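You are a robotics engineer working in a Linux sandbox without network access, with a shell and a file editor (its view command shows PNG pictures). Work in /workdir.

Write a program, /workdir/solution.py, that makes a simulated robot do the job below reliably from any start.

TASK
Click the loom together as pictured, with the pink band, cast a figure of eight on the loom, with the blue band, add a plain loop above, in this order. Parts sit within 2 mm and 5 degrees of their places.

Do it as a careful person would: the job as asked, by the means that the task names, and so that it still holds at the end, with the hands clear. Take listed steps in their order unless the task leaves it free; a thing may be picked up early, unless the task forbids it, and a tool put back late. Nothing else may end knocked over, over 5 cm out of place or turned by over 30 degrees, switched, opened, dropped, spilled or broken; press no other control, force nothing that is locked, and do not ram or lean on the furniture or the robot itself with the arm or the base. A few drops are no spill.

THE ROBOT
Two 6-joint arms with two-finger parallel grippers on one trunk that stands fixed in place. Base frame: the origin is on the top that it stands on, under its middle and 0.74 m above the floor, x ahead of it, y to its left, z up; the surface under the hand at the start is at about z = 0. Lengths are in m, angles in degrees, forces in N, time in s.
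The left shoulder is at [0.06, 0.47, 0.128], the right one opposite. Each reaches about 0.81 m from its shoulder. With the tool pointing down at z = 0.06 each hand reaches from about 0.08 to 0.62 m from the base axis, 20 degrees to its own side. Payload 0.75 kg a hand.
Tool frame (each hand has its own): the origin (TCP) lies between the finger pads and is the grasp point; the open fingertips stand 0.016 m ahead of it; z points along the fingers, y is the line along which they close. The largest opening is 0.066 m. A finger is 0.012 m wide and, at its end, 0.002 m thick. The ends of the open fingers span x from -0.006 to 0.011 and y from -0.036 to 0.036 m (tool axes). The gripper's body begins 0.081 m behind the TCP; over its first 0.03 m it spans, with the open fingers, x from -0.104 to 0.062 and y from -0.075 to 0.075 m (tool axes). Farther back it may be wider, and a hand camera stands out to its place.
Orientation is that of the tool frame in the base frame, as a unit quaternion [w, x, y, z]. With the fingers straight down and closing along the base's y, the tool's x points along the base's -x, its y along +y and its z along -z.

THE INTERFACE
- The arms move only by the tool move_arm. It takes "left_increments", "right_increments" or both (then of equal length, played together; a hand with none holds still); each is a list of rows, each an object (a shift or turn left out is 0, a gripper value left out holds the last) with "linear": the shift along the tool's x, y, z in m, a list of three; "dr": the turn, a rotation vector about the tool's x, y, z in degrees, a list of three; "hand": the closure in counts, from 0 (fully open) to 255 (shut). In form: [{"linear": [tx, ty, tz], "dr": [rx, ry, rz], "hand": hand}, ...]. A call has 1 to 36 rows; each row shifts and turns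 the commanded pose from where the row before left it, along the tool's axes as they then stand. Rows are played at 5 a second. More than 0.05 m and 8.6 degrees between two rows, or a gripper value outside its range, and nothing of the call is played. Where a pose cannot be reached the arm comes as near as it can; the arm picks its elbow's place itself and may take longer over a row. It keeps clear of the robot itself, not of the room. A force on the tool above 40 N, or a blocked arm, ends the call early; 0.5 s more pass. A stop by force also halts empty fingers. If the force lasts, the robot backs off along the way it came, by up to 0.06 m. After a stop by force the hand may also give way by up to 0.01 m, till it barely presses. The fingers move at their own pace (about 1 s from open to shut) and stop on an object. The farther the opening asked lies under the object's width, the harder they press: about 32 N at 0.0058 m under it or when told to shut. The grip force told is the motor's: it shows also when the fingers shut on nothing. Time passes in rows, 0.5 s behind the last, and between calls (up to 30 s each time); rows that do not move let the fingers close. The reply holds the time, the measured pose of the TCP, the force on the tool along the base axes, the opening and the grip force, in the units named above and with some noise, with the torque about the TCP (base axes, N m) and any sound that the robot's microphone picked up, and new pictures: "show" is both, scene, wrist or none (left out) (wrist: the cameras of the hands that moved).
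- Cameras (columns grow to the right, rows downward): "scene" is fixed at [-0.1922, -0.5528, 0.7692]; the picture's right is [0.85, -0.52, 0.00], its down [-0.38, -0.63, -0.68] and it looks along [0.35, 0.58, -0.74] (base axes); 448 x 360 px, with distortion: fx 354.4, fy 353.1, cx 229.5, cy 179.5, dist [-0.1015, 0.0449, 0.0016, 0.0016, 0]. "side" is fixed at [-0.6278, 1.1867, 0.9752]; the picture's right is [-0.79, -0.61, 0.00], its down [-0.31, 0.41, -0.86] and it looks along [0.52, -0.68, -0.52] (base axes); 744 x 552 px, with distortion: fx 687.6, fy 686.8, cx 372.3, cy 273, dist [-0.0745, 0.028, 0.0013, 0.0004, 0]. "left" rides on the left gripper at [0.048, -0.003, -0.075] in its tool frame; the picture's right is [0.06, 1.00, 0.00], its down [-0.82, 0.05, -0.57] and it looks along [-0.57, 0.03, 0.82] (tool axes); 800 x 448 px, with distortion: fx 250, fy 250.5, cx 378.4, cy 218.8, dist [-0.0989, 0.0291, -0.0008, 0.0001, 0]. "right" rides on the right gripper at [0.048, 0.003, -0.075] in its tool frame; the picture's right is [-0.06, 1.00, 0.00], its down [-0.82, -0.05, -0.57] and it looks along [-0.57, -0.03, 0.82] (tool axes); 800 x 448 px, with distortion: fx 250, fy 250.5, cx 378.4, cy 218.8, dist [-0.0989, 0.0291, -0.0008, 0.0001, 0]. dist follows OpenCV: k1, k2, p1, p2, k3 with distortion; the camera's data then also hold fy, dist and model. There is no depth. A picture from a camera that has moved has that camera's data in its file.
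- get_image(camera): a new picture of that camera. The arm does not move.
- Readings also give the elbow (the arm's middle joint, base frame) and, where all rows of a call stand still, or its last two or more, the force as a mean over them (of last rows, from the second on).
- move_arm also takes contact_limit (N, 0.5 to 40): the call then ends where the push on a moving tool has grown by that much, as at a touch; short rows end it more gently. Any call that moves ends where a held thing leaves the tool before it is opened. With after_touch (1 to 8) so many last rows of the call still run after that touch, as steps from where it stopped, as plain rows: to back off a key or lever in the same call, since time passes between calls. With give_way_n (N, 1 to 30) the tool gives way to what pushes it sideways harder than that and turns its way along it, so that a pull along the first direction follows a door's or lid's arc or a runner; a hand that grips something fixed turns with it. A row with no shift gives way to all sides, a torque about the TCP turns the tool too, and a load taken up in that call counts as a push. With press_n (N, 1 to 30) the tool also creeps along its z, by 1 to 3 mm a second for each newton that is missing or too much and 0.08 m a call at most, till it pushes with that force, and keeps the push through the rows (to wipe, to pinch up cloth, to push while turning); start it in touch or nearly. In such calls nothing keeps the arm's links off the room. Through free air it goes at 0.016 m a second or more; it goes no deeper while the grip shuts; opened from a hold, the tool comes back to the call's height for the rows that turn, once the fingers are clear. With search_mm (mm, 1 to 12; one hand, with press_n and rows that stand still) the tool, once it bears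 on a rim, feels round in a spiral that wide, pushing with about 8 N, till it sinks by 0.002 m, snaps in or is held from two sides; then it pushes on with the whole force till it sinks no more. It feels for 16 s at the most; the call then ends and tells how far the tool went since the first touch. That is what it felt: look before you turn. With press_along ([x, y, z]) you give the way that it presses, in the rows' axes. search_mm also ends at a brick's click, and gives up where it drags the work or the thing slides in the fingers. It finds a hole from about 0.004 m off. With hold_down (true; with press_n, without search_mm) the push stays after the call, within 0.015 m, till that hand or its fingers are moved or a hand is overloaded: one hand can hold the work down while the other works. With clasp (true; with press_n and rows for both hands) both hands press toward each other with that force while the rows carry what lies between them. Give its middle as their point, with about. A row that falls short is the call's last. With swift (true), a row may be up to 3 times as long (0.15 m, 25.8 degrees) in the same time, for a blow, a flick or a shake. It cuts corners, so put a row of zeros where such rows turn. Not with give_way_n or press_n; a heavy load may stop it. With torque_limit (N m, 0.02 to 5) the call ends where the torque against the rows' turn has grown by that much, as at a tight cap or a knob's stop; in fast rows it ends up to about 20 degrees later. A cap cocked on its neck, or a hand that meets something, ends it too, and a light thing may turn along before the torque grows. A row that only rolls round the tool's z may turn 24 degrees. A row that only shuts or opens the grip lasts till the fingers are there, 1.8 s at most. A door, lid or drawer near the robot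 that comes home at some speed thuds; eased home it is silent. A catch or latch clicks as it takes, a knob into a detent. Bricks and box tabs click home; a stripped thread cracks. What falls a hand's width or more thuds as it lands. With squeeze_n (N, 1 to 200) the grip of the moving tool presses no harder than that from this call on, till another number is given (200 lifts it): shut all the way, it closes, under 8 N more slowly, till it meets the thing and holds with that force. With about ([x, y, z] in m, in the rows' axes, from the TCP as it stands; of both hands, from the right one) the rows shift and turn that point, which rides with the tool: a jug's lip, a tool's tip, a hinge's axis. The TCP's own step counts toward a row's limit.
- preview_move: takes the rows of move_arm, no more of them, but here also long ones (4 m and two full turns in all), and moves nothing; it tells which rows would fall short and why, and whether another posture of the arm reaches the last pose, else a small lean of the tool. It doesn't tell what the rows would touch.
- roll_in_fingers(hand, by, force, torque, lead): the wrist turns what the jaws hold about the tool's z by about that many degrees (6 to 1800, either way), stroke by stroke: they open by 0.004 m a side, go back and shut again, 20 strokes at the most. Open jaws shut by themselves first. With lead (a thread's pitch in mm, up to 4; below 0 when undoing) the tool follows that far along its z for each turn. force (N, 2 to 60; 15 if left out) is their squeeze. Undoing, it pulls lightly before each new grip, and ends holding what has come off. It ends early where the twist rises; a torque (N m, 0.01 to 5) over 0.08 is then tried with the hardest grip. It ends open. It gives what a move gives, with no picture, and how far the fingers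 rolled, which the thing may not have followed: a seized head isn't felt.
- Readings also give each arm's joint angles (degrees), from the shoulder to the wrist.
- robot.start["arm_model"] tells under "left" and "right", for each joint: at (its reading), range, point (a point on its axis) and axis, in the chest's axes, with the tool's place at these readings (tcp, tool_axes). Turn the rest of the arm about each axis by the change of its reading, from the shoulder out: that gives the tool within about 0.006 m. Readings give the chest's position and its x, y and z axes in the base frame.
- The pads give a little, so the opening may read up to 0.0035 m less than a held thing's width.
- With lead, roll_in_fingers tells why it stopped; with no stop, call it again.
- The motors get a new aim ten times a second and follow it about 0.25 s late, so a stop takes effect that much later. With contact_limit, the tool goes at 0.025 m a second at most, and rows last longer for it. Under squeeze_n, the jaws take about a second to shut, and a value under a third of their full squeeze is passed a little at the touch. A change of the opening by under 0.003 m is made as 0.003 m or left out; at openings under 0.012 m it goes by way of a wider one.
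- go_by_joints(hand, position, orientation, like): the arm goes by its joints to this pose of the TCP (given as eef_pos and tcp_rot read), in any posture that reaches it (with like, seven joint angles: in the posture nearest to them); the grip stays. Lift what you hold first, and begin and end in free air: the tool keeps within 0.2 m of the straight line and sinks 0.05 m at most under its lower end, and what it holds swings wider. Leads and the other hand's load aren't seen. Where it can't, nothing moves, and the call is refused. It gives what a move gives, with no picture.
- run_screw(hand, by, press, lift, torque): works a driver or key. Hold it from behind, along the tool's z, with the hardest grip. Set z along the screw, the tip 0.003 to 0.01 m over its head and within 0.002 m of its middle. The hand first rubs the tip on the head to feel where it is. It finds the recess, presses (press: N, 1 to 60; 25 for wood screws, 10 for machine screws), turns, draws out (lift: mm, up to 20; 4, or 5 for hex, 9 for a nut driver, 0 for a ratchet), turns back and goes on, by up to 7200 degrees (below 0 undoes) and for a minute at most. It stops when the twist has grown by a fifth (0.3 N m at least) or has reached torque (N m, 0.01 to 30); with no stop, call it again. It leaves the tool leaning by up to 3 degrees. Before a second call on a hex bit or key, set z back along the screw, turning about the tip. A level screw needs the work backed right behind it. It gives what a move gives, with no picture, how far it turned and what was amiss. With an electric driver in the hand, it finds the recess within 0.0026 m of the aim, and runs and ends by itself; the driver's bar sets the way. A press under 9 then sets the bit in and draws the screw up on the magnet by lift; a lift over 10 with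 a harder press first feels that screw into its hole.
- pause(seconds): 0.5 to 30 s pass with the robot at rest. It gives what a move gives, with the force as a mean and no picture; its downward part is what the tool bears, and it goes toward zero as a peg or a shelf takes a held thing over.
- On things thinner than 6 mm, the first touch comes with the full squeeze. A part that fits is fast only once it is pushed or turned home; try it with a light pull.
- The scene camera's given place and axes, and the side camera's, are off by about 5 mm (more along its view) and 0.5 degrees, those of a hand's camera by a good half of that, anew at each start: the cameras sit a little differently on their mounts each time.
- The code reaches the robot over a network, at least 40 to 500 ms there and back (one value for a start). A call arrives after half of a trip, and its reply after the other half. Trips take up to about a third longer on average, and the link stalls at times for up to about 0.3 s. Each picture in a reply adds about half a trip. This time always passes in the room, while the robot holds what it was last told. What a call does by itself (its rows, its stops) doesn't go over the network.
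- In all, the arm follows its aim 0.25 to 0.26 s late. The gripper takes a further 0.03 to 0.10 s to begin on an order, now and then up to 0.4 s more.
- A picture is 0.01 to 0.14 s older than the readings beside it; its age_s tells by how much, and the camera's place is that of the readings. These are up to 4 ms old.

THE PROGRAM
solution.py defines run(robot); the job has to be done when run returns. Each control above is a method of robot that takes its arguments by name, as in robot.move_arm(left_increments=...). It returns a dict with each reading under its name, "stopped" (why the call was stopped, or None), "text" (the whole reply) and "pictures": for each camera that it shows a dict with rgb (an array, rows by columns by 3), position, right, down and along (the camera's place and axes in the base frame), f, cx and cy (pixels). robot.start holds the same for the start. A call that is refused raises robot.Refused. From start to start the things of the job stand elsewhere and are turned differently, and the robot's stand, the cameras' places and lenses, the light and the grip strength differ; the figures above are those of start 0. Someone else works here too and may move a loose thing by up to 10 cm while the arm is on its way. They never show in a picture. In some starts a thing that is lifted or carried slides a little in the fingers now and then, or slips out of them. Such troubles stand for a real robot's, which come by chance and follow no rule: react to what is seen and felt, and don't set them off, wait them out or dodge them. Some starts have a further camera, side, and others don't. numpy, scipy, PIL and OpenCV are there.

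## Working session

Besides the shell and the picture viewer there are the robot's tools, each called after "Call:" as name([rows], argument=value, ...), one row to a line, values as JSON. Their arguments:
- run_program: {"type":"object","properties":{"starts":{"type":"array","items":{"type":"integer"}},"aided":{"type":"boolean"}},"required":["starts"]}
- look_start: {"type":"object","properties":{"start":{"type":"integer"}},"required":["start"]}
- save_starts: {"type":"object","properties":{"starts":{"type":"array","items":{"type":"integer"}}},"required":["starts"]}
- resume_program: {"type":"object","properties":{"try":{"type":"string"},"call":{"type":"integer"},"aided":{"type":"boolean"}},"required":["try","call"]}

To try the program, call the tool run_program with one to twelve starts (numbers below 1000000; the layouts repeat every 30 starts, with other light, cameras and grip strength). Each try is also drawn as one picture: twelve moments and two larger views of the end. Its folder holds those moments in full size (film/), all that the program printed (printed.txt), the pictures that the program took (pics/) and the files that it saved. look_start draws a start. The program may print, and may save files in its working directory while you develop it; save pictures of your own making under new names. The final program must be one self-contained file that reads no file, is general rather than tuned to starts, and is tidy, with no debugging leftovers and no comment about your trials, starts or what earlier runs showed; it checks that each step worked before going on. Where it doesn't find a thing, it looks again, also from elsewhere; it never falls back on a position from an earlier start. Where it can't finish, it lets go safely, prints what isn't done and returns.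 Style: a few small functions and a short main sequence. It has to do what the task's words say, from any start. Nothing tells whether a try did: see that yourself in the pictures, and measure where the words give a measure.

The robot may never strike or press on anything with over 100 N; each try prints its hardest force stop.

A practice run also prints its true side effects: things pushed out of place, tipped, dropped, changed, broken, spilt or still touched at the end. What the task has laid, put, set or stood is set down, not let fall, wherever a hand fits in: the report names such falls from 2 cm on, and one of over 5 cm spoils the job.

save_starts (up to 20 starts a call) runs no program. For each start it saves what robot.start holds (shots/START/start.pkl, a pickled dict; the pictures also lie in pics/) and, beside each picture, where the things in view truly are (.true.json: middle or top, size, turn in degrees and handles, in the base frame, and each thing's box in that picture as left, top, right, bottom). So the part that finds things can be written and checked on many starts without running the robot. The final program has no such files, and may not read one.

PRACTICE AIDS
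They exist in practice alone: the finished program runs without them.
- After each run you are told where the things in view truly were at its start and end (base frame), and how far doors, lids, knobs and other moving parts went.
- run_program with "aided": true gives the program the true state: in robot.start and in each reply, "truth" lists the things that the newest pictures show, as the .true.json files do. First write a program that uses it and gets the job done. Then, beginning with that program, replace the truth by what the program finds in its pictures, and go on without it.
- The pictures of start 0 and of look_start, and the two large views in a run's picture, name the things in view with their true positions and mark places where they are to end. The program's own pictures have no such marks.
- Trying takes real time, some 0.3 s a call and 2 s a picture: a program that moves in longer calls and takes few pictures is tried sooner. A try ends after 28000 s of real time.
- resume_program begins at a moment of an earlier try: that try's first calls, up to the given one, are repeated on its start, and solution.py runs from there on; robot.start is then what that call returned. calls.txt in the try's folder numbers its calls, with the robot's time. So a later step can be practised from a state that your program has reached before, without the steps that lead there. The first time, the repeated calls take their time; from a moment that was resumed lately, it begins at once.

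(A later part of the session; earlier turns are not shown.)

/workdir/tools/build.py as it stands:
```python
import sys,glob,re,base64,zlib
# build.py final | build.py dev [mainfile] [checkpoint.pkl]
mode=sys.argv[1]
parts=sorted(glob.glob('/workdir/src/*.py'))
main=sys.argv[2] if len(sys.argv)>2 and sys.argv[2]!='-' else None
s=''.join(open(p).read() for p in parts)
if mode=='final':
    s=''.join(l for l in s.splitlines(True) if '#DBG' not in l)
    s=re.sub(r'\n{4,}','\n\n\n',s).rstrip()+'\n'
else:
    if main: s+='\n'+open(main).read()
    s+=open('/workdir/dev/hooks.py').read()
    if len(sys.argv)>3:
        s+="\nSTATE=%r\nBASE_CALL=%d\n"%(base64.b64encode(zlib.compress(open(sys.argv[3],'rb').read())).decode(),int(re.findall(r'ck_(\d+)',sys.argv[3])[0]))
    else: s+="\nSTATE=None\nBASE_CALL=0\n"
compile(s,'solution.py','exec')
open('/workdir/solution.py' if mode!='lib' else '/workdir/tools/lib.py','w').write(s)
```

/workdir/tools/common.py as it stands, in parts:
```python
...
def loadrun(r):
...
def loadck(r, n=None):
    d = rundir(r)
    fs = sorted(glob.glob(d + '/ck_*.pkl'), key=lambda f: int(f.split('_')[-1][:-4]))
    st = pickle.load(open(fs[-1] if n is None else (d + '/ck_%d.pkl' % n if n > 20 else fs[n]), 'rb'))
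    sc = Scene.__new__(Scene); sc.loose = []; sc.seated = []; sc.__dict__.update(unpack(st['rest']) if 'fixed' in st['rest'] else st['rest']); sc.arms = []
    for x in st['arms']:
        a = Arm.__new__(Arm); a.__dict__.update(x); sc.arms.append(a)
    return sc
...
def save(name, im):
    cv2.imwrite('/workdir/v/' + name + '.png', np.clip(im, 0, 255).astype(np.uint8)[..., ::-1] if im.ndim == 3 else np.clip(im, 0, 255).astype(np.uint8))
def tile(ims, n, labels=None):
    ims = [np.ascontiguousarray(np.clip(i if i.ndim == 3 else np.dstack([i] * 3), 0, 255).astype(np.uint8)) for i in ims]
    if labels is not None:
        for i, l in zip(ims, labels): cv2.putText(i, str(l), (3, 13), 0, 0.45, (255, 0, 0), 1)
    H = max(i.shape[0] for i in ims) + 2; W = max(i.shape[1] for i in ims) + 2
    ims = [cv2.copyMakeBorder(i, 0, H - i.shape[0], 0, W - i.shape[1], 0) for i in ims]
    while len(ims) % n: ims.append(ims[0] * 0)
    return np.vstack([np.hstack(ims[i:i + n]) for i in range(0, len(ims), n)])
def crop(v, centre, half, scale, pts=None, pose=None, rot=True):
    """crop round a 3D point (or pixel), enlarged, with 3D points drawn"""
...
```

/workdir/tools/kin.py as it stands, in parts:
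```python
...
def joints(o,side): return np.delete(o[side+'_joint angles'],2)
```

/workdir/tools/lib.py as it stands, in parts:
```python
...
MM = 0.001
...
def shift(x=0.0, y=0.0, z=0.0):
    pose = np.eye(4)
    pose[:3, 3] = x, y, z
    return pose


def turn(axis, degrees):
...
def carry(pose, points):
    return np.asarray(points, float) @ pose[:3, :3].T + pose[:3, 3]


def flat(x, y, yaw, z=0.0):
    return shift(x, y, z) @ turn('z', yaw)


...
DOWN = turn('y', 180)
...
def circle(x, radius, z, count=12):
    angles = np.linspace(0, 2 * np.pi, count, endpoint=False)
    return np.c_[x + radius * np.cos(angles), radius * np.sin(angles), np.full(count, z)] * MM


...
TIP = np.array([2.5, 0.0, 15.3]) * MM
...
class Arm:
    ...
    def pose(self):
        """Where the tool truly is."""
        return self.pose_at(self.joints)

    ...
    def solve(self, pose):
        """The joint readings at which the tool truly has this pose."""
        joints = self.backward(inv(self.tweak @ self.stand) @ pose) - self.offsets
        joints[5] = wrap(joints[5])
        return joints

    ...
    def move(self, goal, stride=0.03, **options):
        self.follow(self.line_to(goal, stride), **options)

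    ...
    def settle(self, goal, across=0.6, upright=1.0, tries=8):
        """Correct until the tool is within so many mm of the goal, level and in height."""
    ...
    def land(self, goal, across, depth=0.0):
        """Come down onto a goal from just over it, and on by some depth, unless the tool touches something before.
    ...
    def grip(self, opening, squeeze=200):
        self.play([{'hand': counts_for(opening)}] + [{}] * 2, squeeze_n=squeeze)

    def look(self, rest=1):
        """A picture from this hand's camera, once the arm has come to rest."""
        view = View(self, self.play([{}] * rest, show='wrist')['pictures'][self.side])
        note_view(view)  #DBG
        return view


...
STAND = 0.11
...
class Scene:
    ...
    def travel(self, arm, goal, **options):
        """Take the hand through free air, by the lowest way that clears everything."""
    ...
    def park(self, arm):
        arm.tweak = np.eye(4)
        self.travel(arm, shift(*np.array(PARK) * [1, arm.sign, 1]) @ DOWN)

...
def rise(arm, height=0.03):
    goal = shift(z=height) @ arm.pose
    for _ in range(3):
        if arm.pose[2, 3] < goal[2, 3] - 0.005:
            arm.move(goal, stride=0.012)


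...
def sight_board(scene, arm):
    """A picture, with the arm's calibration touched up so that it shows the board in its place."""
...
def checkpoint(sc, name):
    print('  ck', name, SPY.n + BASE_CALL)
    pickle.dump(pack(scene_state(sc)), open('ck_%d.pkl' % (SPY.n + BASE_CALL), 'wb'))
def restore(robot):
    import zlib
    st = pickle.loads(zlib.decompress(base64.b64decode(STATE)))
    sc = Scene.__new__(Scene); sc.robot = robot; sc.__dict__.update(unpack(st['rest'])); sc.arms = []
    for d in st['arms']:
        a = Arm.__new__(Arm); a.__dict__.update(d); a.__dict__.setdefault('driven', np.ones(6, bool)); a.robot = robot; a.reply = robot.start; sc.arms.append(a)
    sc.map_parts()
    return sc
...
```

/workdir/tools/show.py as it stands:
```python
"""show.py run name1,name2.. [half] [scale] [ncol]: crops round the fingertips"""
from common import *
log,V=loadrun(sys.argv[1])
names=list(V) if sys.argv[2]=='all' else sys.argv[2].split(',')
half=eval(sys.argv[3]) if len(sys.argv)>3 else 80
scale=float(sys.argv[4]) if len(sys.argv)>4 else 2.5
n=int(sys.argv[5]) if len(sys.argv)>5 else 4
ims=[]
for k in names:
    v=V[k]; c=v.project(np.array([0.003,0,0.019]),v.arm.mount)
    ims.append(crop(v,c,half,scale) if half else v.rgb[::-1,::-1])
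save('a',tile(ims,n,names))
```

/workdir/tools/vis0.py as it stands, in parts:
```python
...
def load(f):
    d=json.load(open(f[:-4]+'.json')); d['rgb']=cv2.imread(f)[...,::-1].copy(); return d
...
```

View /workdir/v/a.png

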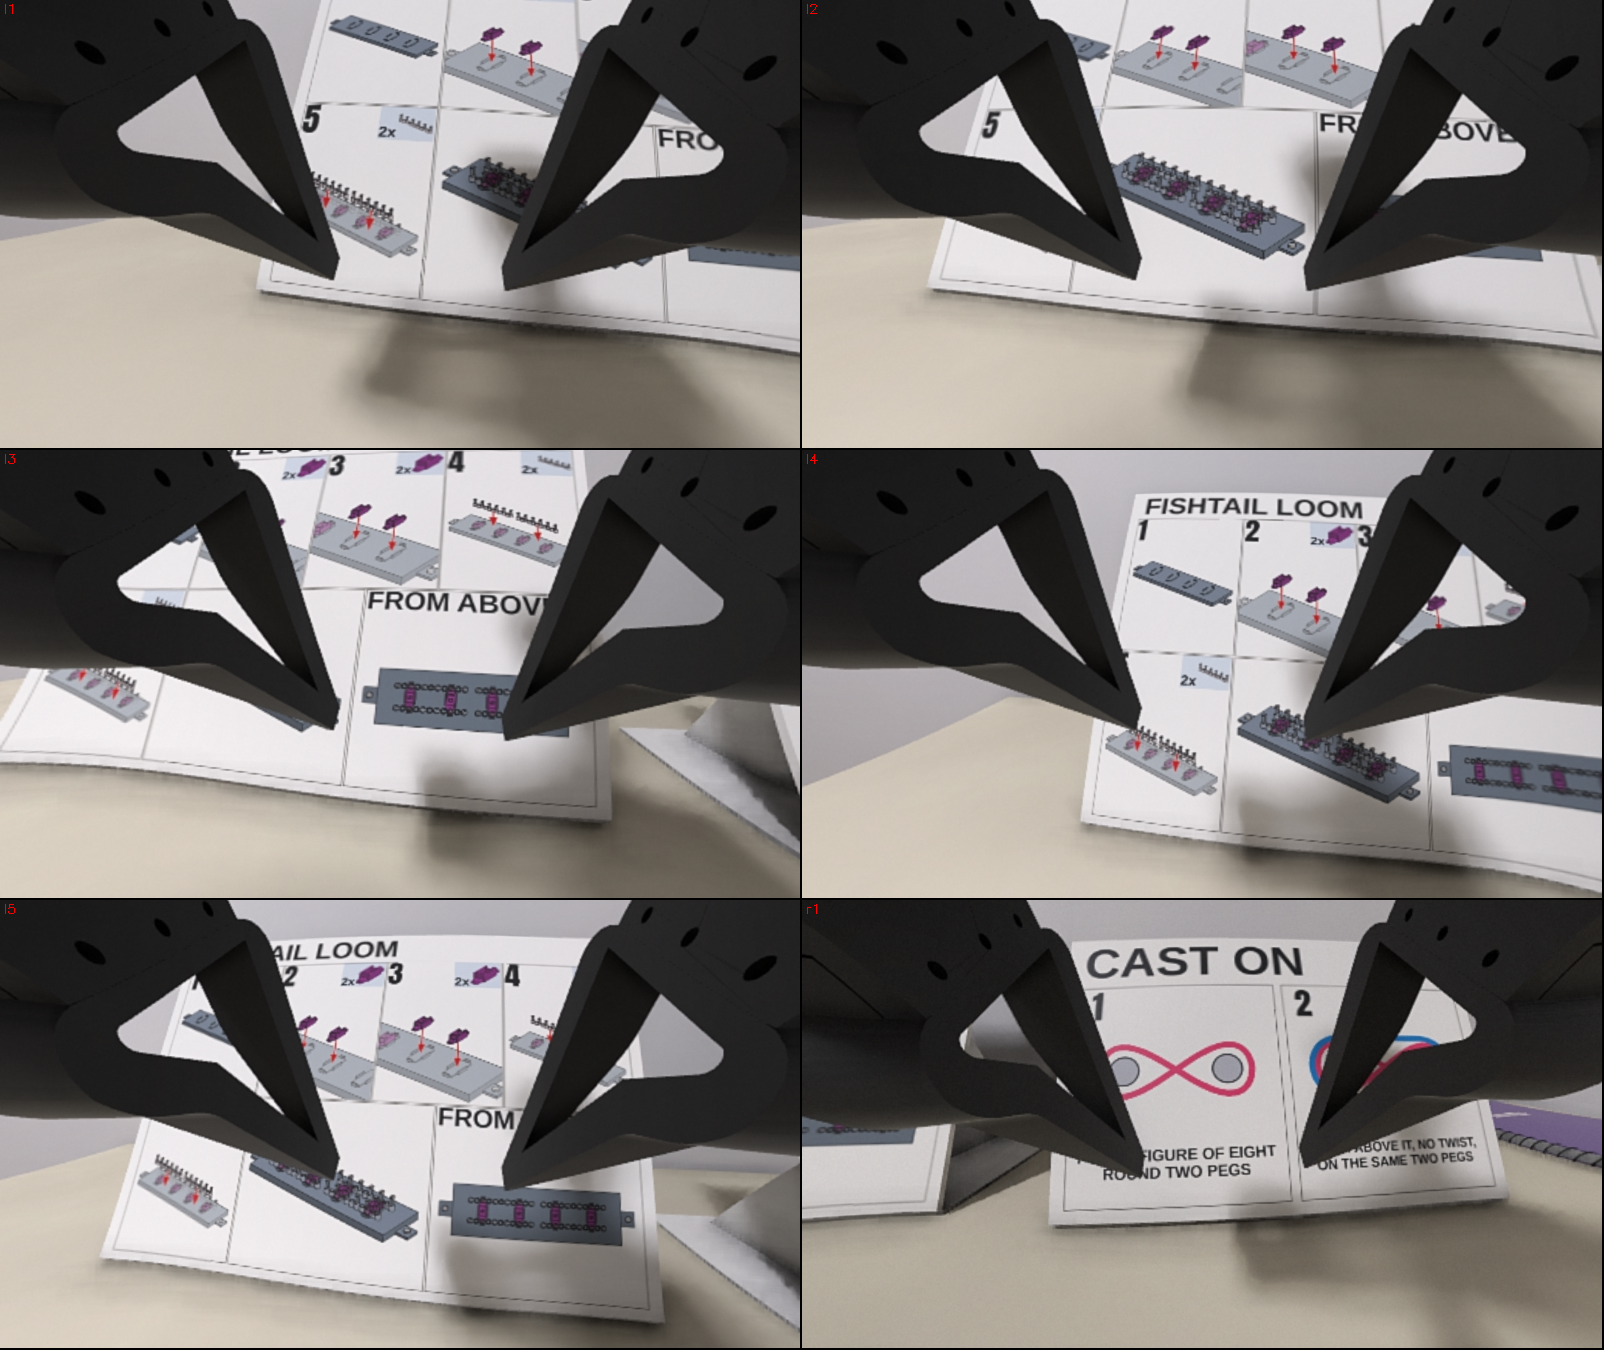

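```bash
cd /workdir && python3 - <<'E'
import sys; sys.path.insert(0,'tools')
from common import *
log,V=loadrun('027_start0')
for n,t in log['truth']:
    print(n,[(th['centre'],th.get('top_z')) for th in t if th['name']=='pink band'], end='; ')
ims=[V['r3'].rgb[::-1,::-1],V['r4'].rgb[::-1,::-1],crop(V['l3'],(799-450,447-250),(80,45),5),crop(V['l2'],(799-400,447-205),(80,45),5)]
save('a',tile(ims,2))
print(V['r3'].pose@inv(V['r3'].arm.mount))
E
```

```text
1 [([0.295, -0.004, 0.015], 0.023)]; 2 []; 3 []; 4 []; 5 []; 6 []; 7 []; 8 []; 9 []; 10 []; 11 []; 12 []; 13 []; 14 []; 15 []; 16 []; 17 [([0.295, -0.004, 0.015], 0.023)]; 18 [([0.285, -0.006, 0.016], 0.016)]; 19 [([0.285, -0.006, 0.016], 0.016)]; [[-1.   -0.   -0.01  0.31]
 [-0.    1.   -0.01 -0.03]
 [ 0.01 -0.01 -1.    0.04]
 [ 0.    0.    0.    1.  ]]
```

View /workdir/v/a.png

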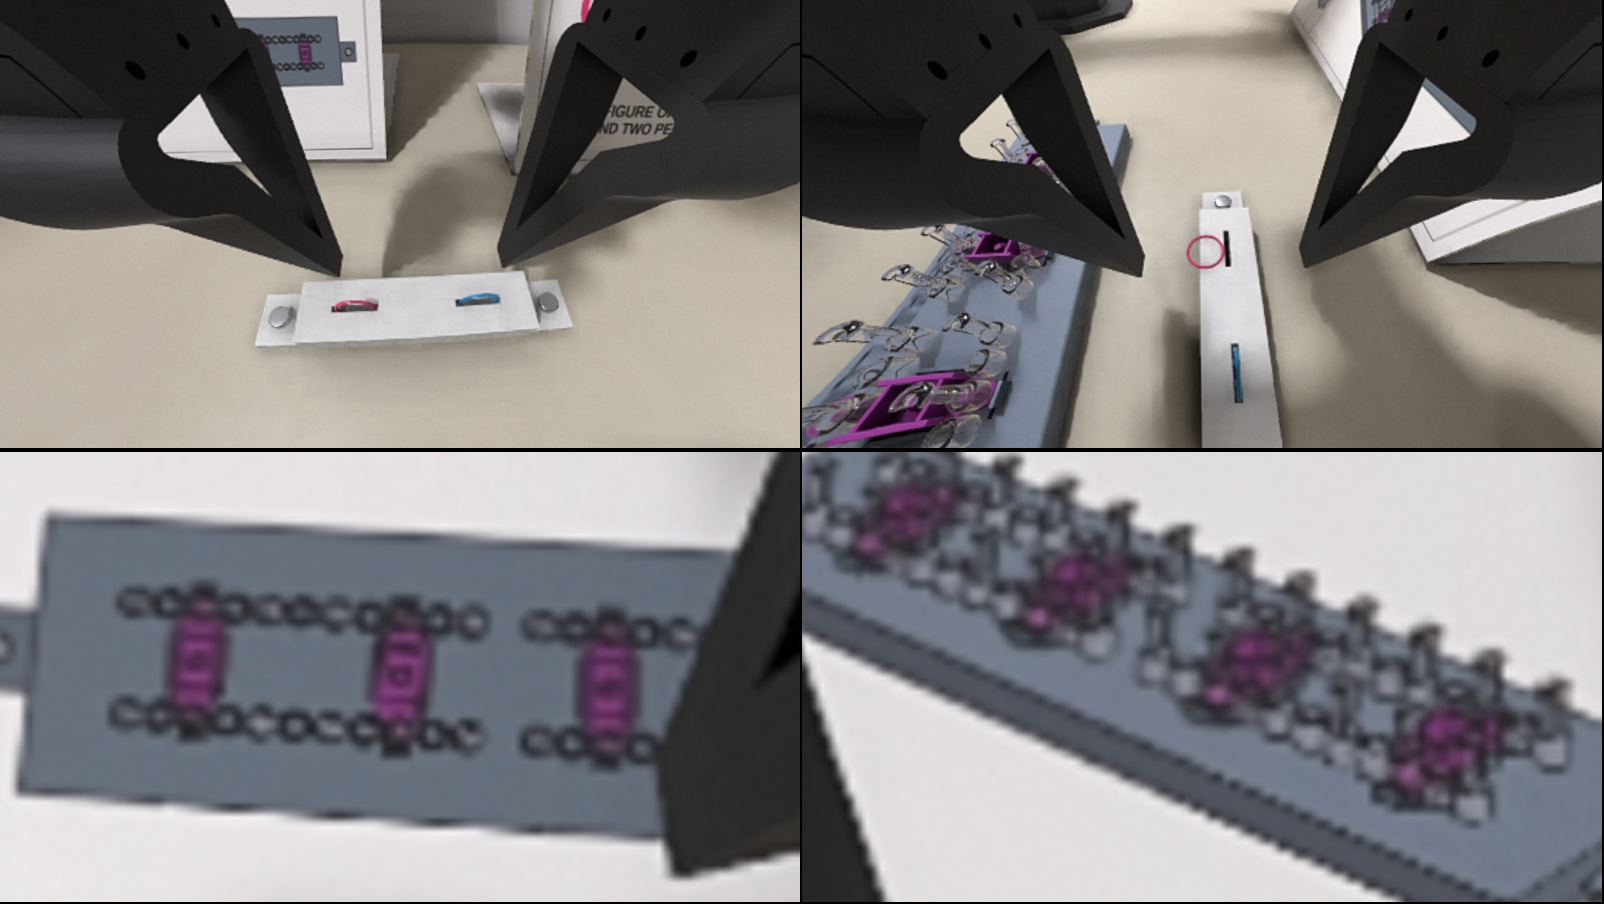

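```bash
cd /workdir && cat tools/truth.py; python3 - <<'E'
import sys; sys.path.insert(0,'tools')
from common import *
import json
for s in range(30):
    T={}
    for f in glob.glob('shots/%d/pics/*.true.json'%s):
        d=json.load(open(f)); d=d if isinstance(d,list) else d.get('things',d)
        for t in d: T[t['name']]=t
    b=T['loom board']
    print(s,b['centre'][:2],b['yaw'],[ (np.array(T[k]['centre'])-b['centre']).round(3).tolist() if k in T else None for k in ('pink band','blue band')], T.get('cast-on chart',{}).get('centre'))
log,V=loadrun('027_start0')
save('a',tile([crop(V['r4'],(799-415,447-250),(40,30),9),crop(V['r4'],(799-437,447-372),(40,30),9),crop(V['r3'],(799-355,447-305),(40,30),9),crop(V['r3'],(799-478,447-300),(40,30),9)],2))
E
```

```text
import json,glob
def things(s):
    T={}
    for f in glob.glob(f'/workdir/shots/{s%30}/pics/*.true.json'):
        for t in json.load(open(f))['things']: T[(t['name'],tuple(t['centre']))]=t
    return list(T.values())
0 [0.185, -0.03] -90.0 [None, None] [0.449, -0.25, 0.089]
1 [0.235, -0.13] -90.0 [None, None] [0.499, -0.35, 0.089]
2 [0.235, 0.02] -90.0 [None, None] [0.499, -0.2, 0.089]
3 [0.285, -0.13] -90.0 [None, None] [0.549, -0.35, 0.089]
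4 [0.235, 0.02] -90.0 [None, None] [0.499, -0.2, 0.089]
5 [0.285, 0.02] -90.0 [None, None] [0.549, -0.2, 0.089]
6 [0.235, 0.02] -90.0 [None, [0.11, -0.026, 0.006]] [0.499, -0.2, 0.089]
7 [0.285, -0.08] -90.0 [None, None] [0.549, -0.3, 0.089]
8 [0.185, -0.13] -90.0 [[0.11, 0.026, 0.006], [0.11, -0.026, 0.006]] [0.449, -0.35, 0.089]
9 [0.285, 0.07] -90.0 [None, None] [0.549, -0.15, 0.089]
10 [0.285, 0.07] -90.0 [None, None] [0.549, -0.15, 0.089]
11 [0.185, -0.03] -90.0 [None, None] [0.449, -0.25, 0.089]
12 [0.285, -0.03] -90.0 [None, None] [0.549, -0.25, 0.089]
13 [0.285, 0.02] -90.0 [None, None] [0.549, -0.2, 0.089]
14 [0.235, -0.08] -90.0 [None, None] [0.499, -0.3, 0.089]
15 [0.185, 0.02] -90.0 [None, None] [0.449, -0.2, 0.089]
16 [0.285, -0.03] -90.0 [None, None] [0.549, -0.25, 0.089]
17 [0.135, -0.08] -90.0 [[0.11, 0.026, 0.006], [0.11, -0.026, 0.006]] [0.399, -0.3, 0.089]
18 [0.235, -0.08] -90.0 [None, None] [0.499, -0.3, 0.089]
19 [0.235, 0.02] -90.0 [None, None] [0.499, -0.2, 0.089]
20 [0.235, 0.07] -90.0 [None, None] [0.499, -0.15, 0.089]
21 [0.285, 0.07] -90.0 [None, None] [0.549, -0.15, 0.089]
22 [0.235, -0.03] -90.0 [None, None] [0.499, -0.25, 0.089]
23 [0.235, -0.08] -90.0 [None, None] [0.499, -0.3, 0.089]
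24 [0.185, -0.08] -90.0 [[0.11, 0.026, 0.006], [0.11, -0.026, 0.006]] [0.449, -0.3, 0.089]
25 [0.235, 0.02] -90.0 [None, None] [0.499, -0.2, 0.089]
26 [0.285, 0.07] -90.0 [None, None] [0.549, -0.15, 0.089]
27 [0.235, 0.02] -90.0 [None, None] [0.499, -0.2, 0.089]
28 [0.235, 0.02] -90.0 [None, None] [0.499, -0.2, 0.089]
29 [0.235, 0.02] -90.0 [None, None] [0.499, -0.2, 0.089]
```

View /workdir/v/a.png

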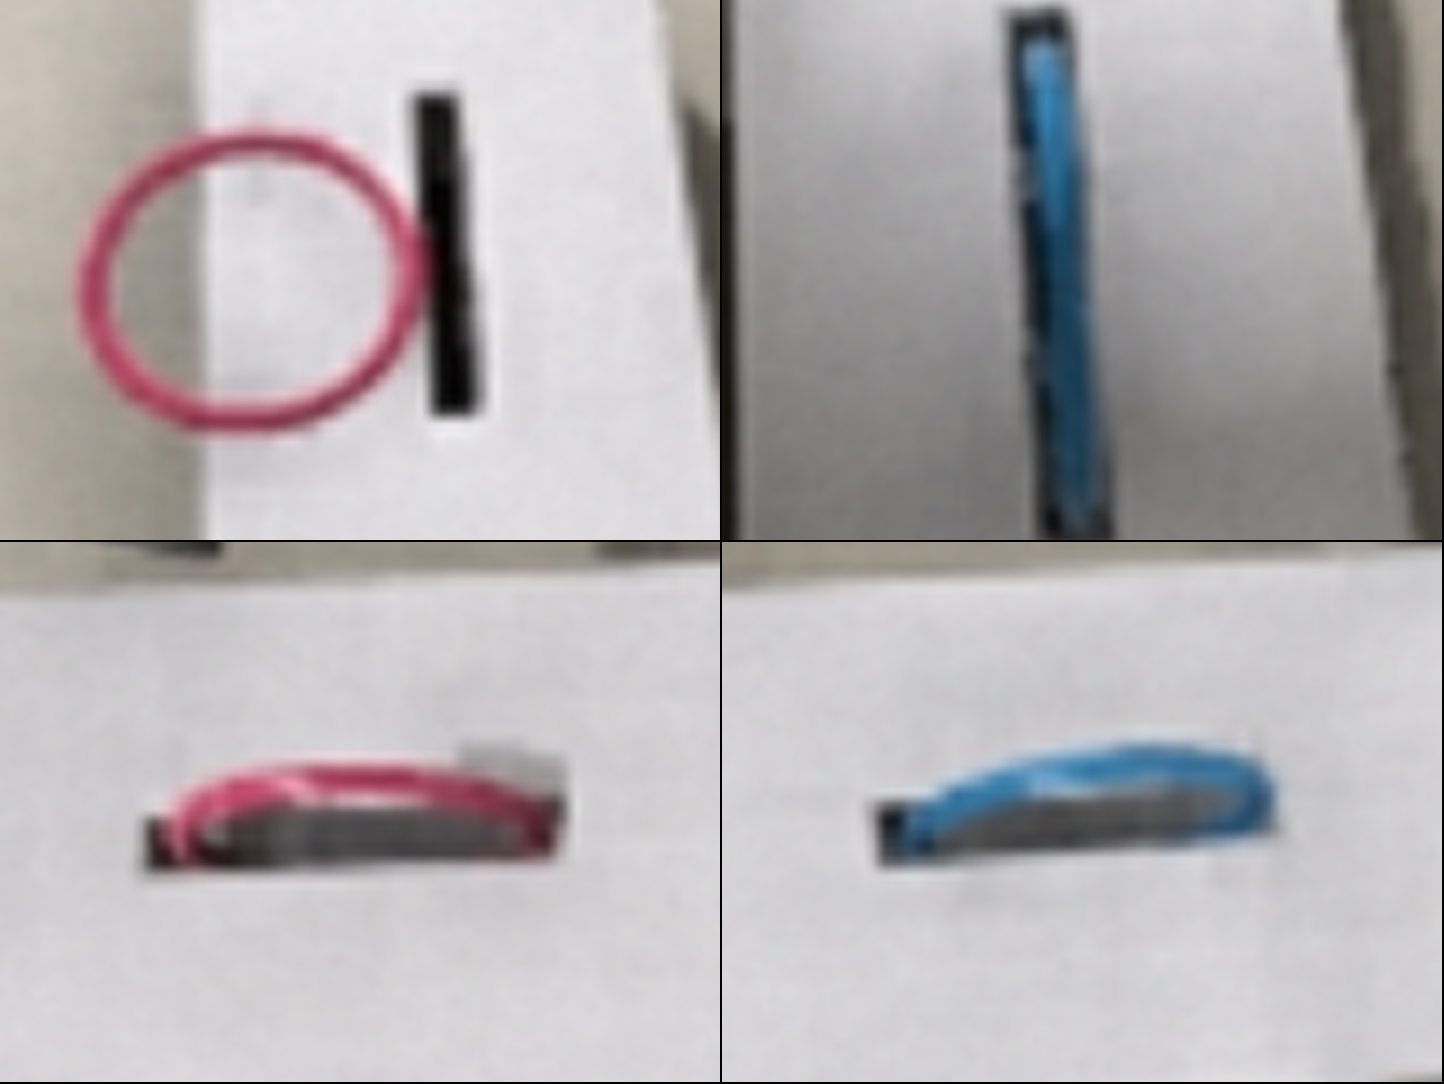

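```bash
cd /workdir
cat > dev/m11.py <<'E'

def run(robot):
    sc = restore(robot); sc.park(sc.arms[0]); arm = sc.arms[1]
    def hand(frame, x, y, z, spin=0): return frame @ flat(x * MM, y * MM, 90 + spin, z * MM) @ DOWN @ shift(*-TIP)
    def rep(n, frame): print(n, carry(inv(frame) @ arm.pose, TIP) / MM, arm.force, arm.width, arm.joints[5].round(), VIEWS[-1].name)
    band = sc.board @ flat(STAND, 0.026, 0, 0.0233)
    g = hand(band, 0, 0, -3)
    sc.travel(arm, shift(z=0.04) @ g, opening=0.014); arm.move(shift(z=0.015) @ g); arm.settle(shift(z=0.015) @ g, 1, 2, 4); arm.look(); rep('over', band)
    arm.move(shift(z=0.006) @ g, stride=0.004, rest=1); arm.land(g, 0.7); arm.look(); rep('down', band)
    arm.grip(0); arm.look(); rep('shut', band)
    rise(arm, 0.04); arm.look(); rep('up', band)
    A = sc.board @ flat(0.0167, -0.09, -90, 0.0373)
    best = min((0, 180), key=lambda s: abs(arm.solve(hand(A, 0, 0, 0, s))[5] + 90))
    print([arm.solve(hand(A, 0, 0, 0, s)) for s in (0, 180)])
    sc.travel(arm, hand(A, -9, 0, 25, best)); arm.settle(hand(A, -9, 0, 25, best), 1, 2, 4); sight_board(sc, arm); rep('above', A)
    sc.dbg = best; checkpoint(sc, 'band over A')
    for x, y, z in ((-9, 0, 12), (-9, 0, 3), (0, 0, 3), (6, 0, 3), (12, 0, 3), (20, 0, 3), (29, 0, 3), (29, 0, -3), (29, 0, -8)):
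        t = hand(A, x, y, z, best); arm.move(t, stride=0.004, rest=1); arm.settle(t, 1.0, 1.0, 4); arm.look(); rep((x, y, z), A)
    checkpoint(sc, 'behind B')
    arm.grip(0.004); arm.look(); rep('open', A)
    for z in (-4, 0, 5, 20):
        t = hand(A, 30, 0, z, best); arm.move(t, stride=0.004, rest=1); arm.look(); rep(z, A)
E
python3 tools/build.py dev dev/m11.py runs/026_start0/ck_478.pkl
```

```text
(no output)
```

Call:
resume_program(try="026_start0", call=478, aided=true)

```text
start 0: the program ran to its end; ended at 799 s after 65 calls; force stops 0; side effects: none; picture: runs/028_start0/film.png
truly, at the start (base frame, m): cross piece middle [0.259, -0.112, 0.005], turned -147.0 degrees; cross piece middle [0.063, -0.325, 0.005], turned 63.0 degrees; cross piece middle [0.353, -0.039, 0.005], turned -43.0 degrees; cross piece middle [0.254, -0.192, 0.005], turned 102.0 degrees; peg bar middle [0.09, 0.2, 0.004], turned 172.0 degrees; peg bar middle [0.325, 0.124, 0.004], turned -117.0 degrees; peg bar middle [0.196, 0.273, 0.004], turned -77.0 degrees; peg bar middle [0.254, 0.211, 0.004], turned 84.0 degrees; loom board middle [0.185, -0.03, 0.009], turned -90.0 degrees; cast-on chart middle [0.449, -0.25, 0.089], turned -90.0 degrees; leaflet middle [0.505, 0.191, 0.133], turned -93.0 degrees
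truly, at the end (base frame, m): cross piece middle [0.185, 0.06, 0.019], turned 90.0 degrees; cross piece middle [0.185, -0.12, 0.019], turned -90.0 degrees; cross piece middle [0.185, -0.06, 0.019], turned -90.0 degrees; cross piece middle [0.185, 0.0, 0.019], turned -90.0 degrees; peg bar middle [0.202, 0.03, 0.026], turned -90.0 degrees; peg bar middle [0.168, 0.03, 0.026], turned -90.0 degrees; peg bar middle [0.202, -0.09, 0.026], turned -90.0 degrees; peg bar middle [0.168, -0.09, 0.026], turned -90.0 degrees; pink band middle [0.201, -0.129, 0.035]; loom board middle [0.185, -0.03, 0.009], turned -90.0 degrees; blue band middle [0.295, -0.056, 0.015]; cast-on chart middle [0.449, -0.25, 0.089], turned -90.0 degrees; leaflet middle [0.505, 0.191, 0.133], turned -93.0 degrees
over [-0.8  -1.14 10.52] [2.78 4.98 0.18] 0.0139 -26.0 r1
down [-0.57 -1.8  -3.95] [-0.61 -0.51  0.84] 0.0139 -26.0 r2
shut [-0.77 -1.66 -4.75] [0.08 0.33 1.27] 0.0019 -26.0 r3
up [-0.25 -1.61 35.63] [-0.17 -1.04 -2.64] 0.0019 -25.0 r4
[array([ 69.01,  12.4 , 108.46,  -2.71,  58.13,  68.59]), array([  69.71,   12.1 ,  108.9 ,   -2.7 ,   57.98, -110.71])]
  tweak 220 [0.54 0.06 0.6 ]
above [-9.14  1.35 26.12] [-1.   -2.14 -1.66] 0.0019 -110.0 r5
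  ck band over A 500
(-9, 0, 12) [-8.71 -0.44 11.86] [-0.16 -0.86 -0.71] 0.0019 -110.0 r6
(-9, 0, 3) [-8.76 -0.31  3.05] [0.24 1.11 2.03] 0.0019 -110.0 r7
(0, 0, 3) [-0.08 -0.39  2.88] [ 0.2   0.89 -0.35] 0.0019 -111.0 r8
(6, 0, 3) [ 6.07 -0.35  2.65] [ 0.17 -0.21 -0.8 ] 0.0019 -110.0 r9
(12, 0, 3) [13.02 -1.49  2.95] [ 0.59  2.07 -0.82] 0.0019 -111.0 r10
(20, 0, 3) [19.94  0.27  3.44] [-0.61 -0.31 -1.87] 0.0019 -112.0 r11
(29, 0, 3) [29.35  0.22  2.61] [1.   4.02 0.21] 0.0019 -113.0 r12
(29, 0, -3) [28.2   0.37 -3.11] [0.07 1.28 1.15] 0.0019 -112.0 r13
(29, 0, -8) [28.76 -0.47 -8.64] [-1.24 -0.69 -1.46] 0.0019 -112.0 r14
  ck behind B 533
open [29.14  0.24 -7.63] [-0.31 -0.07 -0.1 ] 0.0038 -112.0 r15
-4 [31.02 -0.1  -4.05] [ 2.17  4.47 -1.56] 0.0038 -112.0 r16
0 [30.45 -0.2   0.64] [ 0.03  0.28 -2.49] 0.0038 -112.0 r17
5 [30.42  0.19  5.84] [-0.34  0.1  -3.13] 0.0038 -112.0 r18
20 [31.01 -0.55 19.92] [-0.15 -0.3  -2.62] 0.0038 -113.0 r19
cpu 1
```

```bash
cd /workdir && python3 tools/show.py 028_start0 all "(100,55)" 2 4
```

```text
(no output)
```

View /workdir/v/a.png

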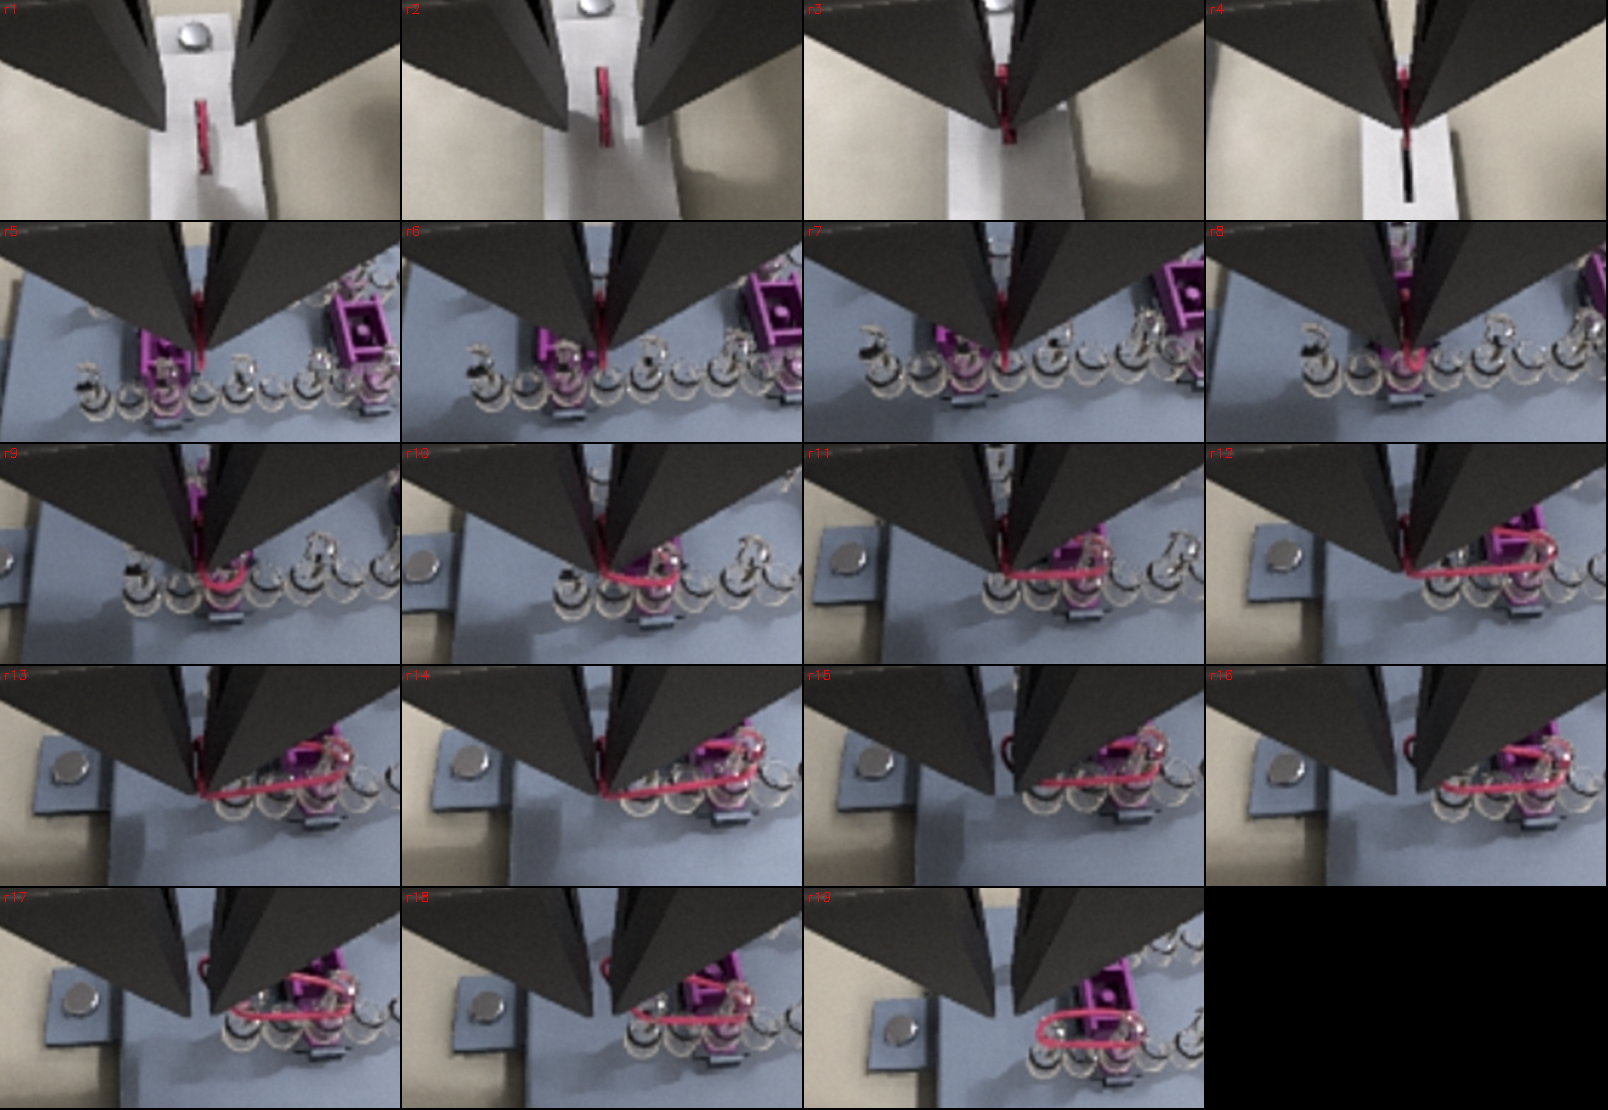

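```bash
cd /workdir && cat > tools/band.py <<'E'
"""band.py run names [scale] [ncol] [half]: crops round the two pegs"""
from common import *
log,V=loadrun(sys.argv[1]); sc=loadck('026_start0',478)
names=list(V) if sys.argv[2]=='all' else sys.argv[2].split(',')
scale=float(sys.argv[3]) if len(sys.argv)>3 else 4; n=int(sys.argv[4]) if len(sys.argv)>4 else 3
half=eval(sys.argv[5]) if len(sys.argv)>5 else (65,40)
A = log['extra'].get('A', sc.board @ flat(0.0167, -0.09, -90, 0.0373))
pts=carry(A,np.concatenate([circle(x,3.3,0) for x in (0,20)]))
ims=[crop(V[k],carry(A,[0.014,0,-0.003]),half,scale,pts) for k in names]
T=dict(log['truth'])
for k in names:
    print(k,[(t['name'][0],(carry(inv(A),t['centre'])/MM).round(1).tolist(),t['top_z']) for t in T.get(V[k].call,[]) if 'band' in t['name']])
save('a',tile(ims,n,names))
E
python3 tools/band.py 028_start0 r9,r10,r12,r14,r15,r16,r17,r18,r19; python3 - <<'E'
import pickle
log=pickle.load(open('/workdir/runs/028_start0/log.pkl','rb'))
for n,t in log['truth'][-8:]: print(n,[x for x in t if x['name']=='pink band'])
E
```

```text
r9 [('p', [4.3, 0.8, -1.3], 0.043), ('b', [-61.9, 94.8, -22.3], 0.023)]
r10 [('p', [9.3, -0.2, -0.3], 0.043), ('b', [-61.9, 94.8, -22.3], 0.023)]
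r12 [('p', [19.3, 0.8, 0.7], 0.043), ('b', [-61.9, 94.8, -22.3], 0.023)]
r14 [('p', [19.3, 0.8, -8.3], 0.032), ('b', [-61.9, 94.8, -22.3], 0.023)]
r15 [('p', [16.3, 0.8, -8.3], 0.031), ('b', [-61.9, 94.8, -22.3], 0.023)]
r16 [('p', [17.3, -0.2, -7.3], 0.034), ('b', [-61.9, 94.8, -22.3], 0.023)]
r17 [('p', [17.3, -0.2, -4.3], 0.039), ('b', [-61.9, 94.8, -22.3], 0.023)]
r18 [('p', [17.3, -0.2, -0.3], 0.044), ('b', [-61.9, 94.8, -22.3], 0.023)]
r19 [('p', [11.3, 0.8, -2.3], 0.038), ('b', [-61.9, 94.8, -22.3], 0.023)]
58 [{'name': 'pink band', 'centre': [0.2, -0.135, 0.03], 'corners': [[0.196, -0.15, 0.034], [0.2, -0.149, 0.032], [0.204, -0.117, 0.028], [0.201, -0.117, 0.028]], 'top_z': 0.034}]
59 [{'name': 'pink band', 'centre': [0.2, -0.135, 0.03], 'corners': [[0.196, -0.15, 0.034], [0.2, -0.149, 0.032], [0.205, -0.119, 0.029], [0.2, -0.117, 0.029]], 'top_z': 0.034}]
60 [{'name': 'pink band', 'centre': [0.2, -0.135, 0.033], 'corners': [[0.195, -0.15, 0.038], [0.198, -0.149, 0.037], [0.205, -0.119, 0.029], [0.199, -0.117, 0.03]], 'top_z': 0.039}]
61 [{'name': 'pink band', 'centre': [0.2, -0.135, 0.033], 'corners': [[0.196, -0.15, 0.039], [0.198, -0.149, 0.037], [0.205, -0.119, 0.03], [0.199, -0.117, 0.03]], 'top_z': 0.039}]
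62 [{'name': 'pink band', 'centre': [0.2, -0.135, 0.036], 'corners': [[0.196, -0.15, 0.043], [0.198, -0.149, 0.041], [0.205, -0.119, 0.031], [0.199, -0.117, 0.031]], 'top_z': 0.044}]
63 [{'name': 'pink band', 'centre': [0.2, -0.135, 0.037], 'corners': [[0.196, -0.15, 0.044], [0.198, -0.149, 0.042], [0.205, -0.119, 0.032], [0.199, -0.117, 0.032]], 'top_z': 0.044}]
64 [{'name': 'pink band', 'centre': [0.201, -0.129, 0.035], 'corners': [[0.201, -0.142, 0.038], [0.204, -0.142, 0.036], [0.205, -0.118, 0.033], [0.199, -0.117, 0.034]], 'top_z': 0.038}]
65 [{'name': 'pink band', 'centre': [0.201, -0.129, 0.035], 'corners': [[0.201, -0.142, 0.038], [0.204, -0.142, 0.036], [0.205, -0.118, 0.033], [0.199, -0.117, 0.034]], 'top_z': 0.038}]
```

View /workdir/v/a.png

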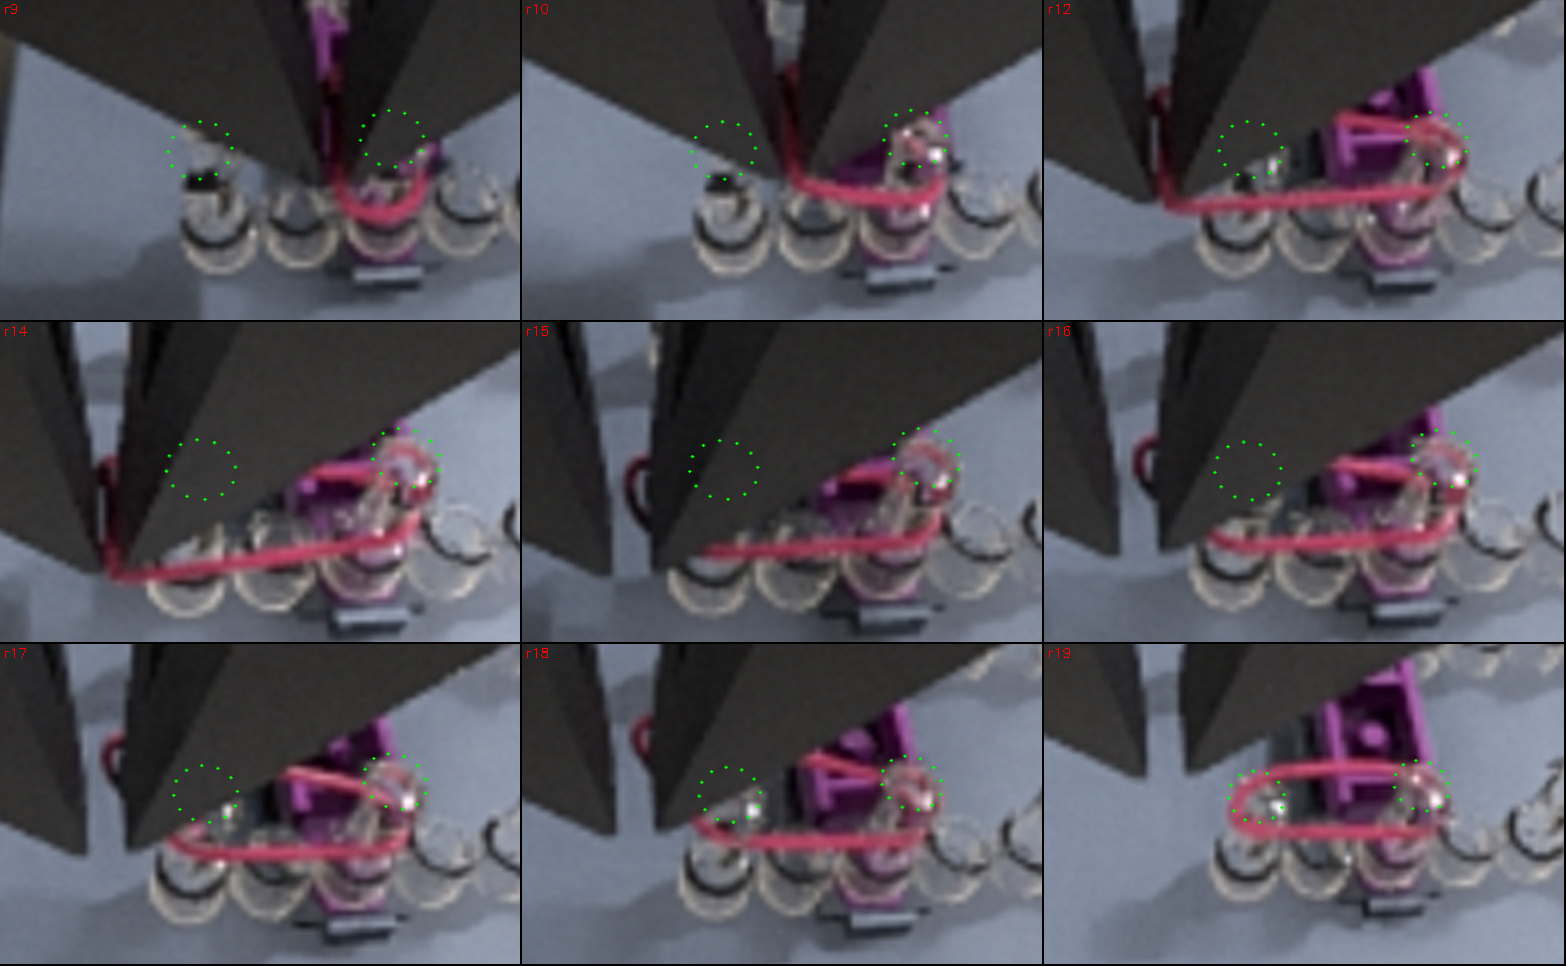

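```bash
cd /workdir && cat > tools/t38.py <<'E'
from common import *
sc=loadck('026_start0',478)
for a in sc.arms: a.offsets=np.zeros(6); a.stand=a.tweak=np.eye(4)
def hand(frame, x, y, z, tilt, spin=0,yaw=0): return frame @ flat(x * MM, y * MM, yaw, z * MM) @ turn('y',tilt)@ turn('z',90 + spin) @ DOWN @ shift(*-TIP)
for bx,by in [(0.135,-0.08),(0.185,-0.13),(0.185,-0.03),(0.185,0.02),(0.235,-0.13),(0.235,-0.03),(0.235,0.07),(0.285,-0.13),(0.285,-0.03),(0.285,0.02),(0.285,0.07)]:
    for arm in sc.arms:
        out=[]
        for row in (-1,1):
            A=flat(bx+row*0.0167,by+arm.sign*0.09,90*arm.sign,0.0373)
            J=np.array([arm.solve(hand(A,x,0,z,45)) for x,z in ((3,25),(3,3),(27,4),(27,-10),(45,10))])
            out.append('J3 %3.0f J4 %4.0f..%4.0f J5 %3.0f..%3.0f J6 %4.0f..%4.0f'%(J[:,2].max(),J[:,3].min(),J[:,3].max(),J[:,4].min(),J[:,4].max(),J[:,5].min(),J[:,5].max()))
        print(bx,by,arm.side[0],' | '.join(out), ' band r %.2f'%max(np.hypot(bx+0.05,by+s*0.026-arm.shoulder[1]) for s in(-1,1)))
E
python3 tools/t38.py
```

```text
0.135 -0.08 l J3 137 J4   73.. 129 J5   8.. 10 J6 -170.. 156 | J3 135 J4   73.. 112 J5  11.. 13 J6 -175.. 164  band r 0.60
0.135 -0.08 r J3 165 J4   84.. 116 J5  16.. 21 J6  -47.. -11 | J3 161 J4   81.. 103 J5  23.. 29 J6  -43.. -15  band r 0.46
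0.185 -0.13 l J3 123 J4   57..  92 J5  12.. 14 J6 -174.. 176 | J3 121 J4   59..  85 J5  16.. 18 J6 -175.. 178  band r 0.67
0.185 -0.13 r J3 164 J4   69..  84 J5  33.. 43 J6  -41.. -18 | J3 159 J4   69..  80 J5  37.. 45 J6  -42.. -23  band r 0.43
0.185 -0.03 l J3 143 J4   82.. 111 J5  16.. 18 J6  140.. 172 | J3 140 J4   78.. 100 J5  20.. 23 J6  146.. 172  band r 0.58
0.185 -0.03 r J3 152 J4   84.. 106 J5  21.. 25 J6  -42.. -16 | J3 148 J4   80..  97 J5  25.. 29 J6  -38.. -16  band r 0.52
0.185 0.02 l J3 151 J4   85.. 109 J5  19.. 23 J6  137.. 165 | J3 147 J4   80..  99 J5  23.. 27 J6  142.. 165  band r 0.53
0.185 0.02 r J3 144 J4   83.. 109 J5  17.. 20 J6  -40.. -10 | J3 141 J4   78..  99 J5  21.. 24 J6  -34.. -10  band r 0.57
0.235 -0.13 l J3 119 J4   59..  81 J5  18.. 19 J6 -175.. 178 | J3 115 J4   58..  76 J5  21.. 23 J6 -174.. 179  band r 0.69
0.235 -0.13 r J3 156 J4   68..  78 J5  39.. 46 J6  -43.. -25 | J3 150 J4   66..  75 J5  41.. 48 J6  -42.. -26  band r 0.46
0.235 -0.03 l J3 138 J4   76..  95 J5  22.. 25 J6  149.. 172 | J3 133 J4   72..  88 J5  25.. 28 J6  152.. 172  band r 0.60
0.235 -0.03 r J3 146 J4   78..  93 J5  27.. 31 J6  -37.. -17 | J3 141 J4   74..  86 J5  30.. 35 J6  -34.. -17  band r 0.55
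0.235 0.07 l J3 152 J4   77..  90 J5  30.. 36 J6  140.. 160 | J3 146 J4   73..  84 J5  34.. 39 J6  142.. 159  band r 0.51
0.235 0.07 r J3 130 J4   71..  91 J5  20.. 22 J6  -24..  -0 | J3 126 J4   68..  84 J5  24.. 26 J6  -20..  -1  band r 0.63
0.285 -0.13 l J3 113 J4   57..  73 J5  23.. 25 J6 -174.. 180 | J3 109 J4   55..  68 J5  26.. 29 J6 -179.. 179  band r 0.71
0.285 -0.13 r J3 147 J4   66..  73 J5  43.. 49 J6  -41.. -27 | J3 141 J4   64..  70 J5  45.. 50 J6  -39.. -27  band r 0.50
0.285 -0.03 l J3 131 J4   71..  84 J5  27.. 30 J6  154.. 172 | J3 126 J4   67..  78 J5  30.. 34 J6  157.. 173  band r 0.62
0.285 -0.03 r J3 138 J4   72..  83 J5  32.. 36 J6  -33.. -16 | J3 133 J4   69..  78 J5  35.. 39 J6  -30.. -16  band r 0.57
0.285 0.02 l J3 138 J4   73..  84 J5  31.. 35 J6  148.. 165 | J3 132 J4   69..  79 J5  34.. 38 J6  151.. 165  band r 0.58
0.285 0.02 r J3 132 J4   71..  84 J5  28.. 32 J6  -27..  -9 | J3 126 J4   67..  78 J5  31.. 35 J6  -24..  -9  band r 0.62
0.285 0.07 l J3 143 J4   72..  81 J5  35.. 40 J6  143.. 159 | J3 137 J4   69..  76 J5  38.. 43 J6  145.. 159  band r 0.54
0.285 0.07 r J3 124 J4   66..  81 J5  25.. 28 J6  -19..  -0 | J3 119 J4   63..  75 J5  29.. 31 J6  -16..   0  band r 0.66
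```

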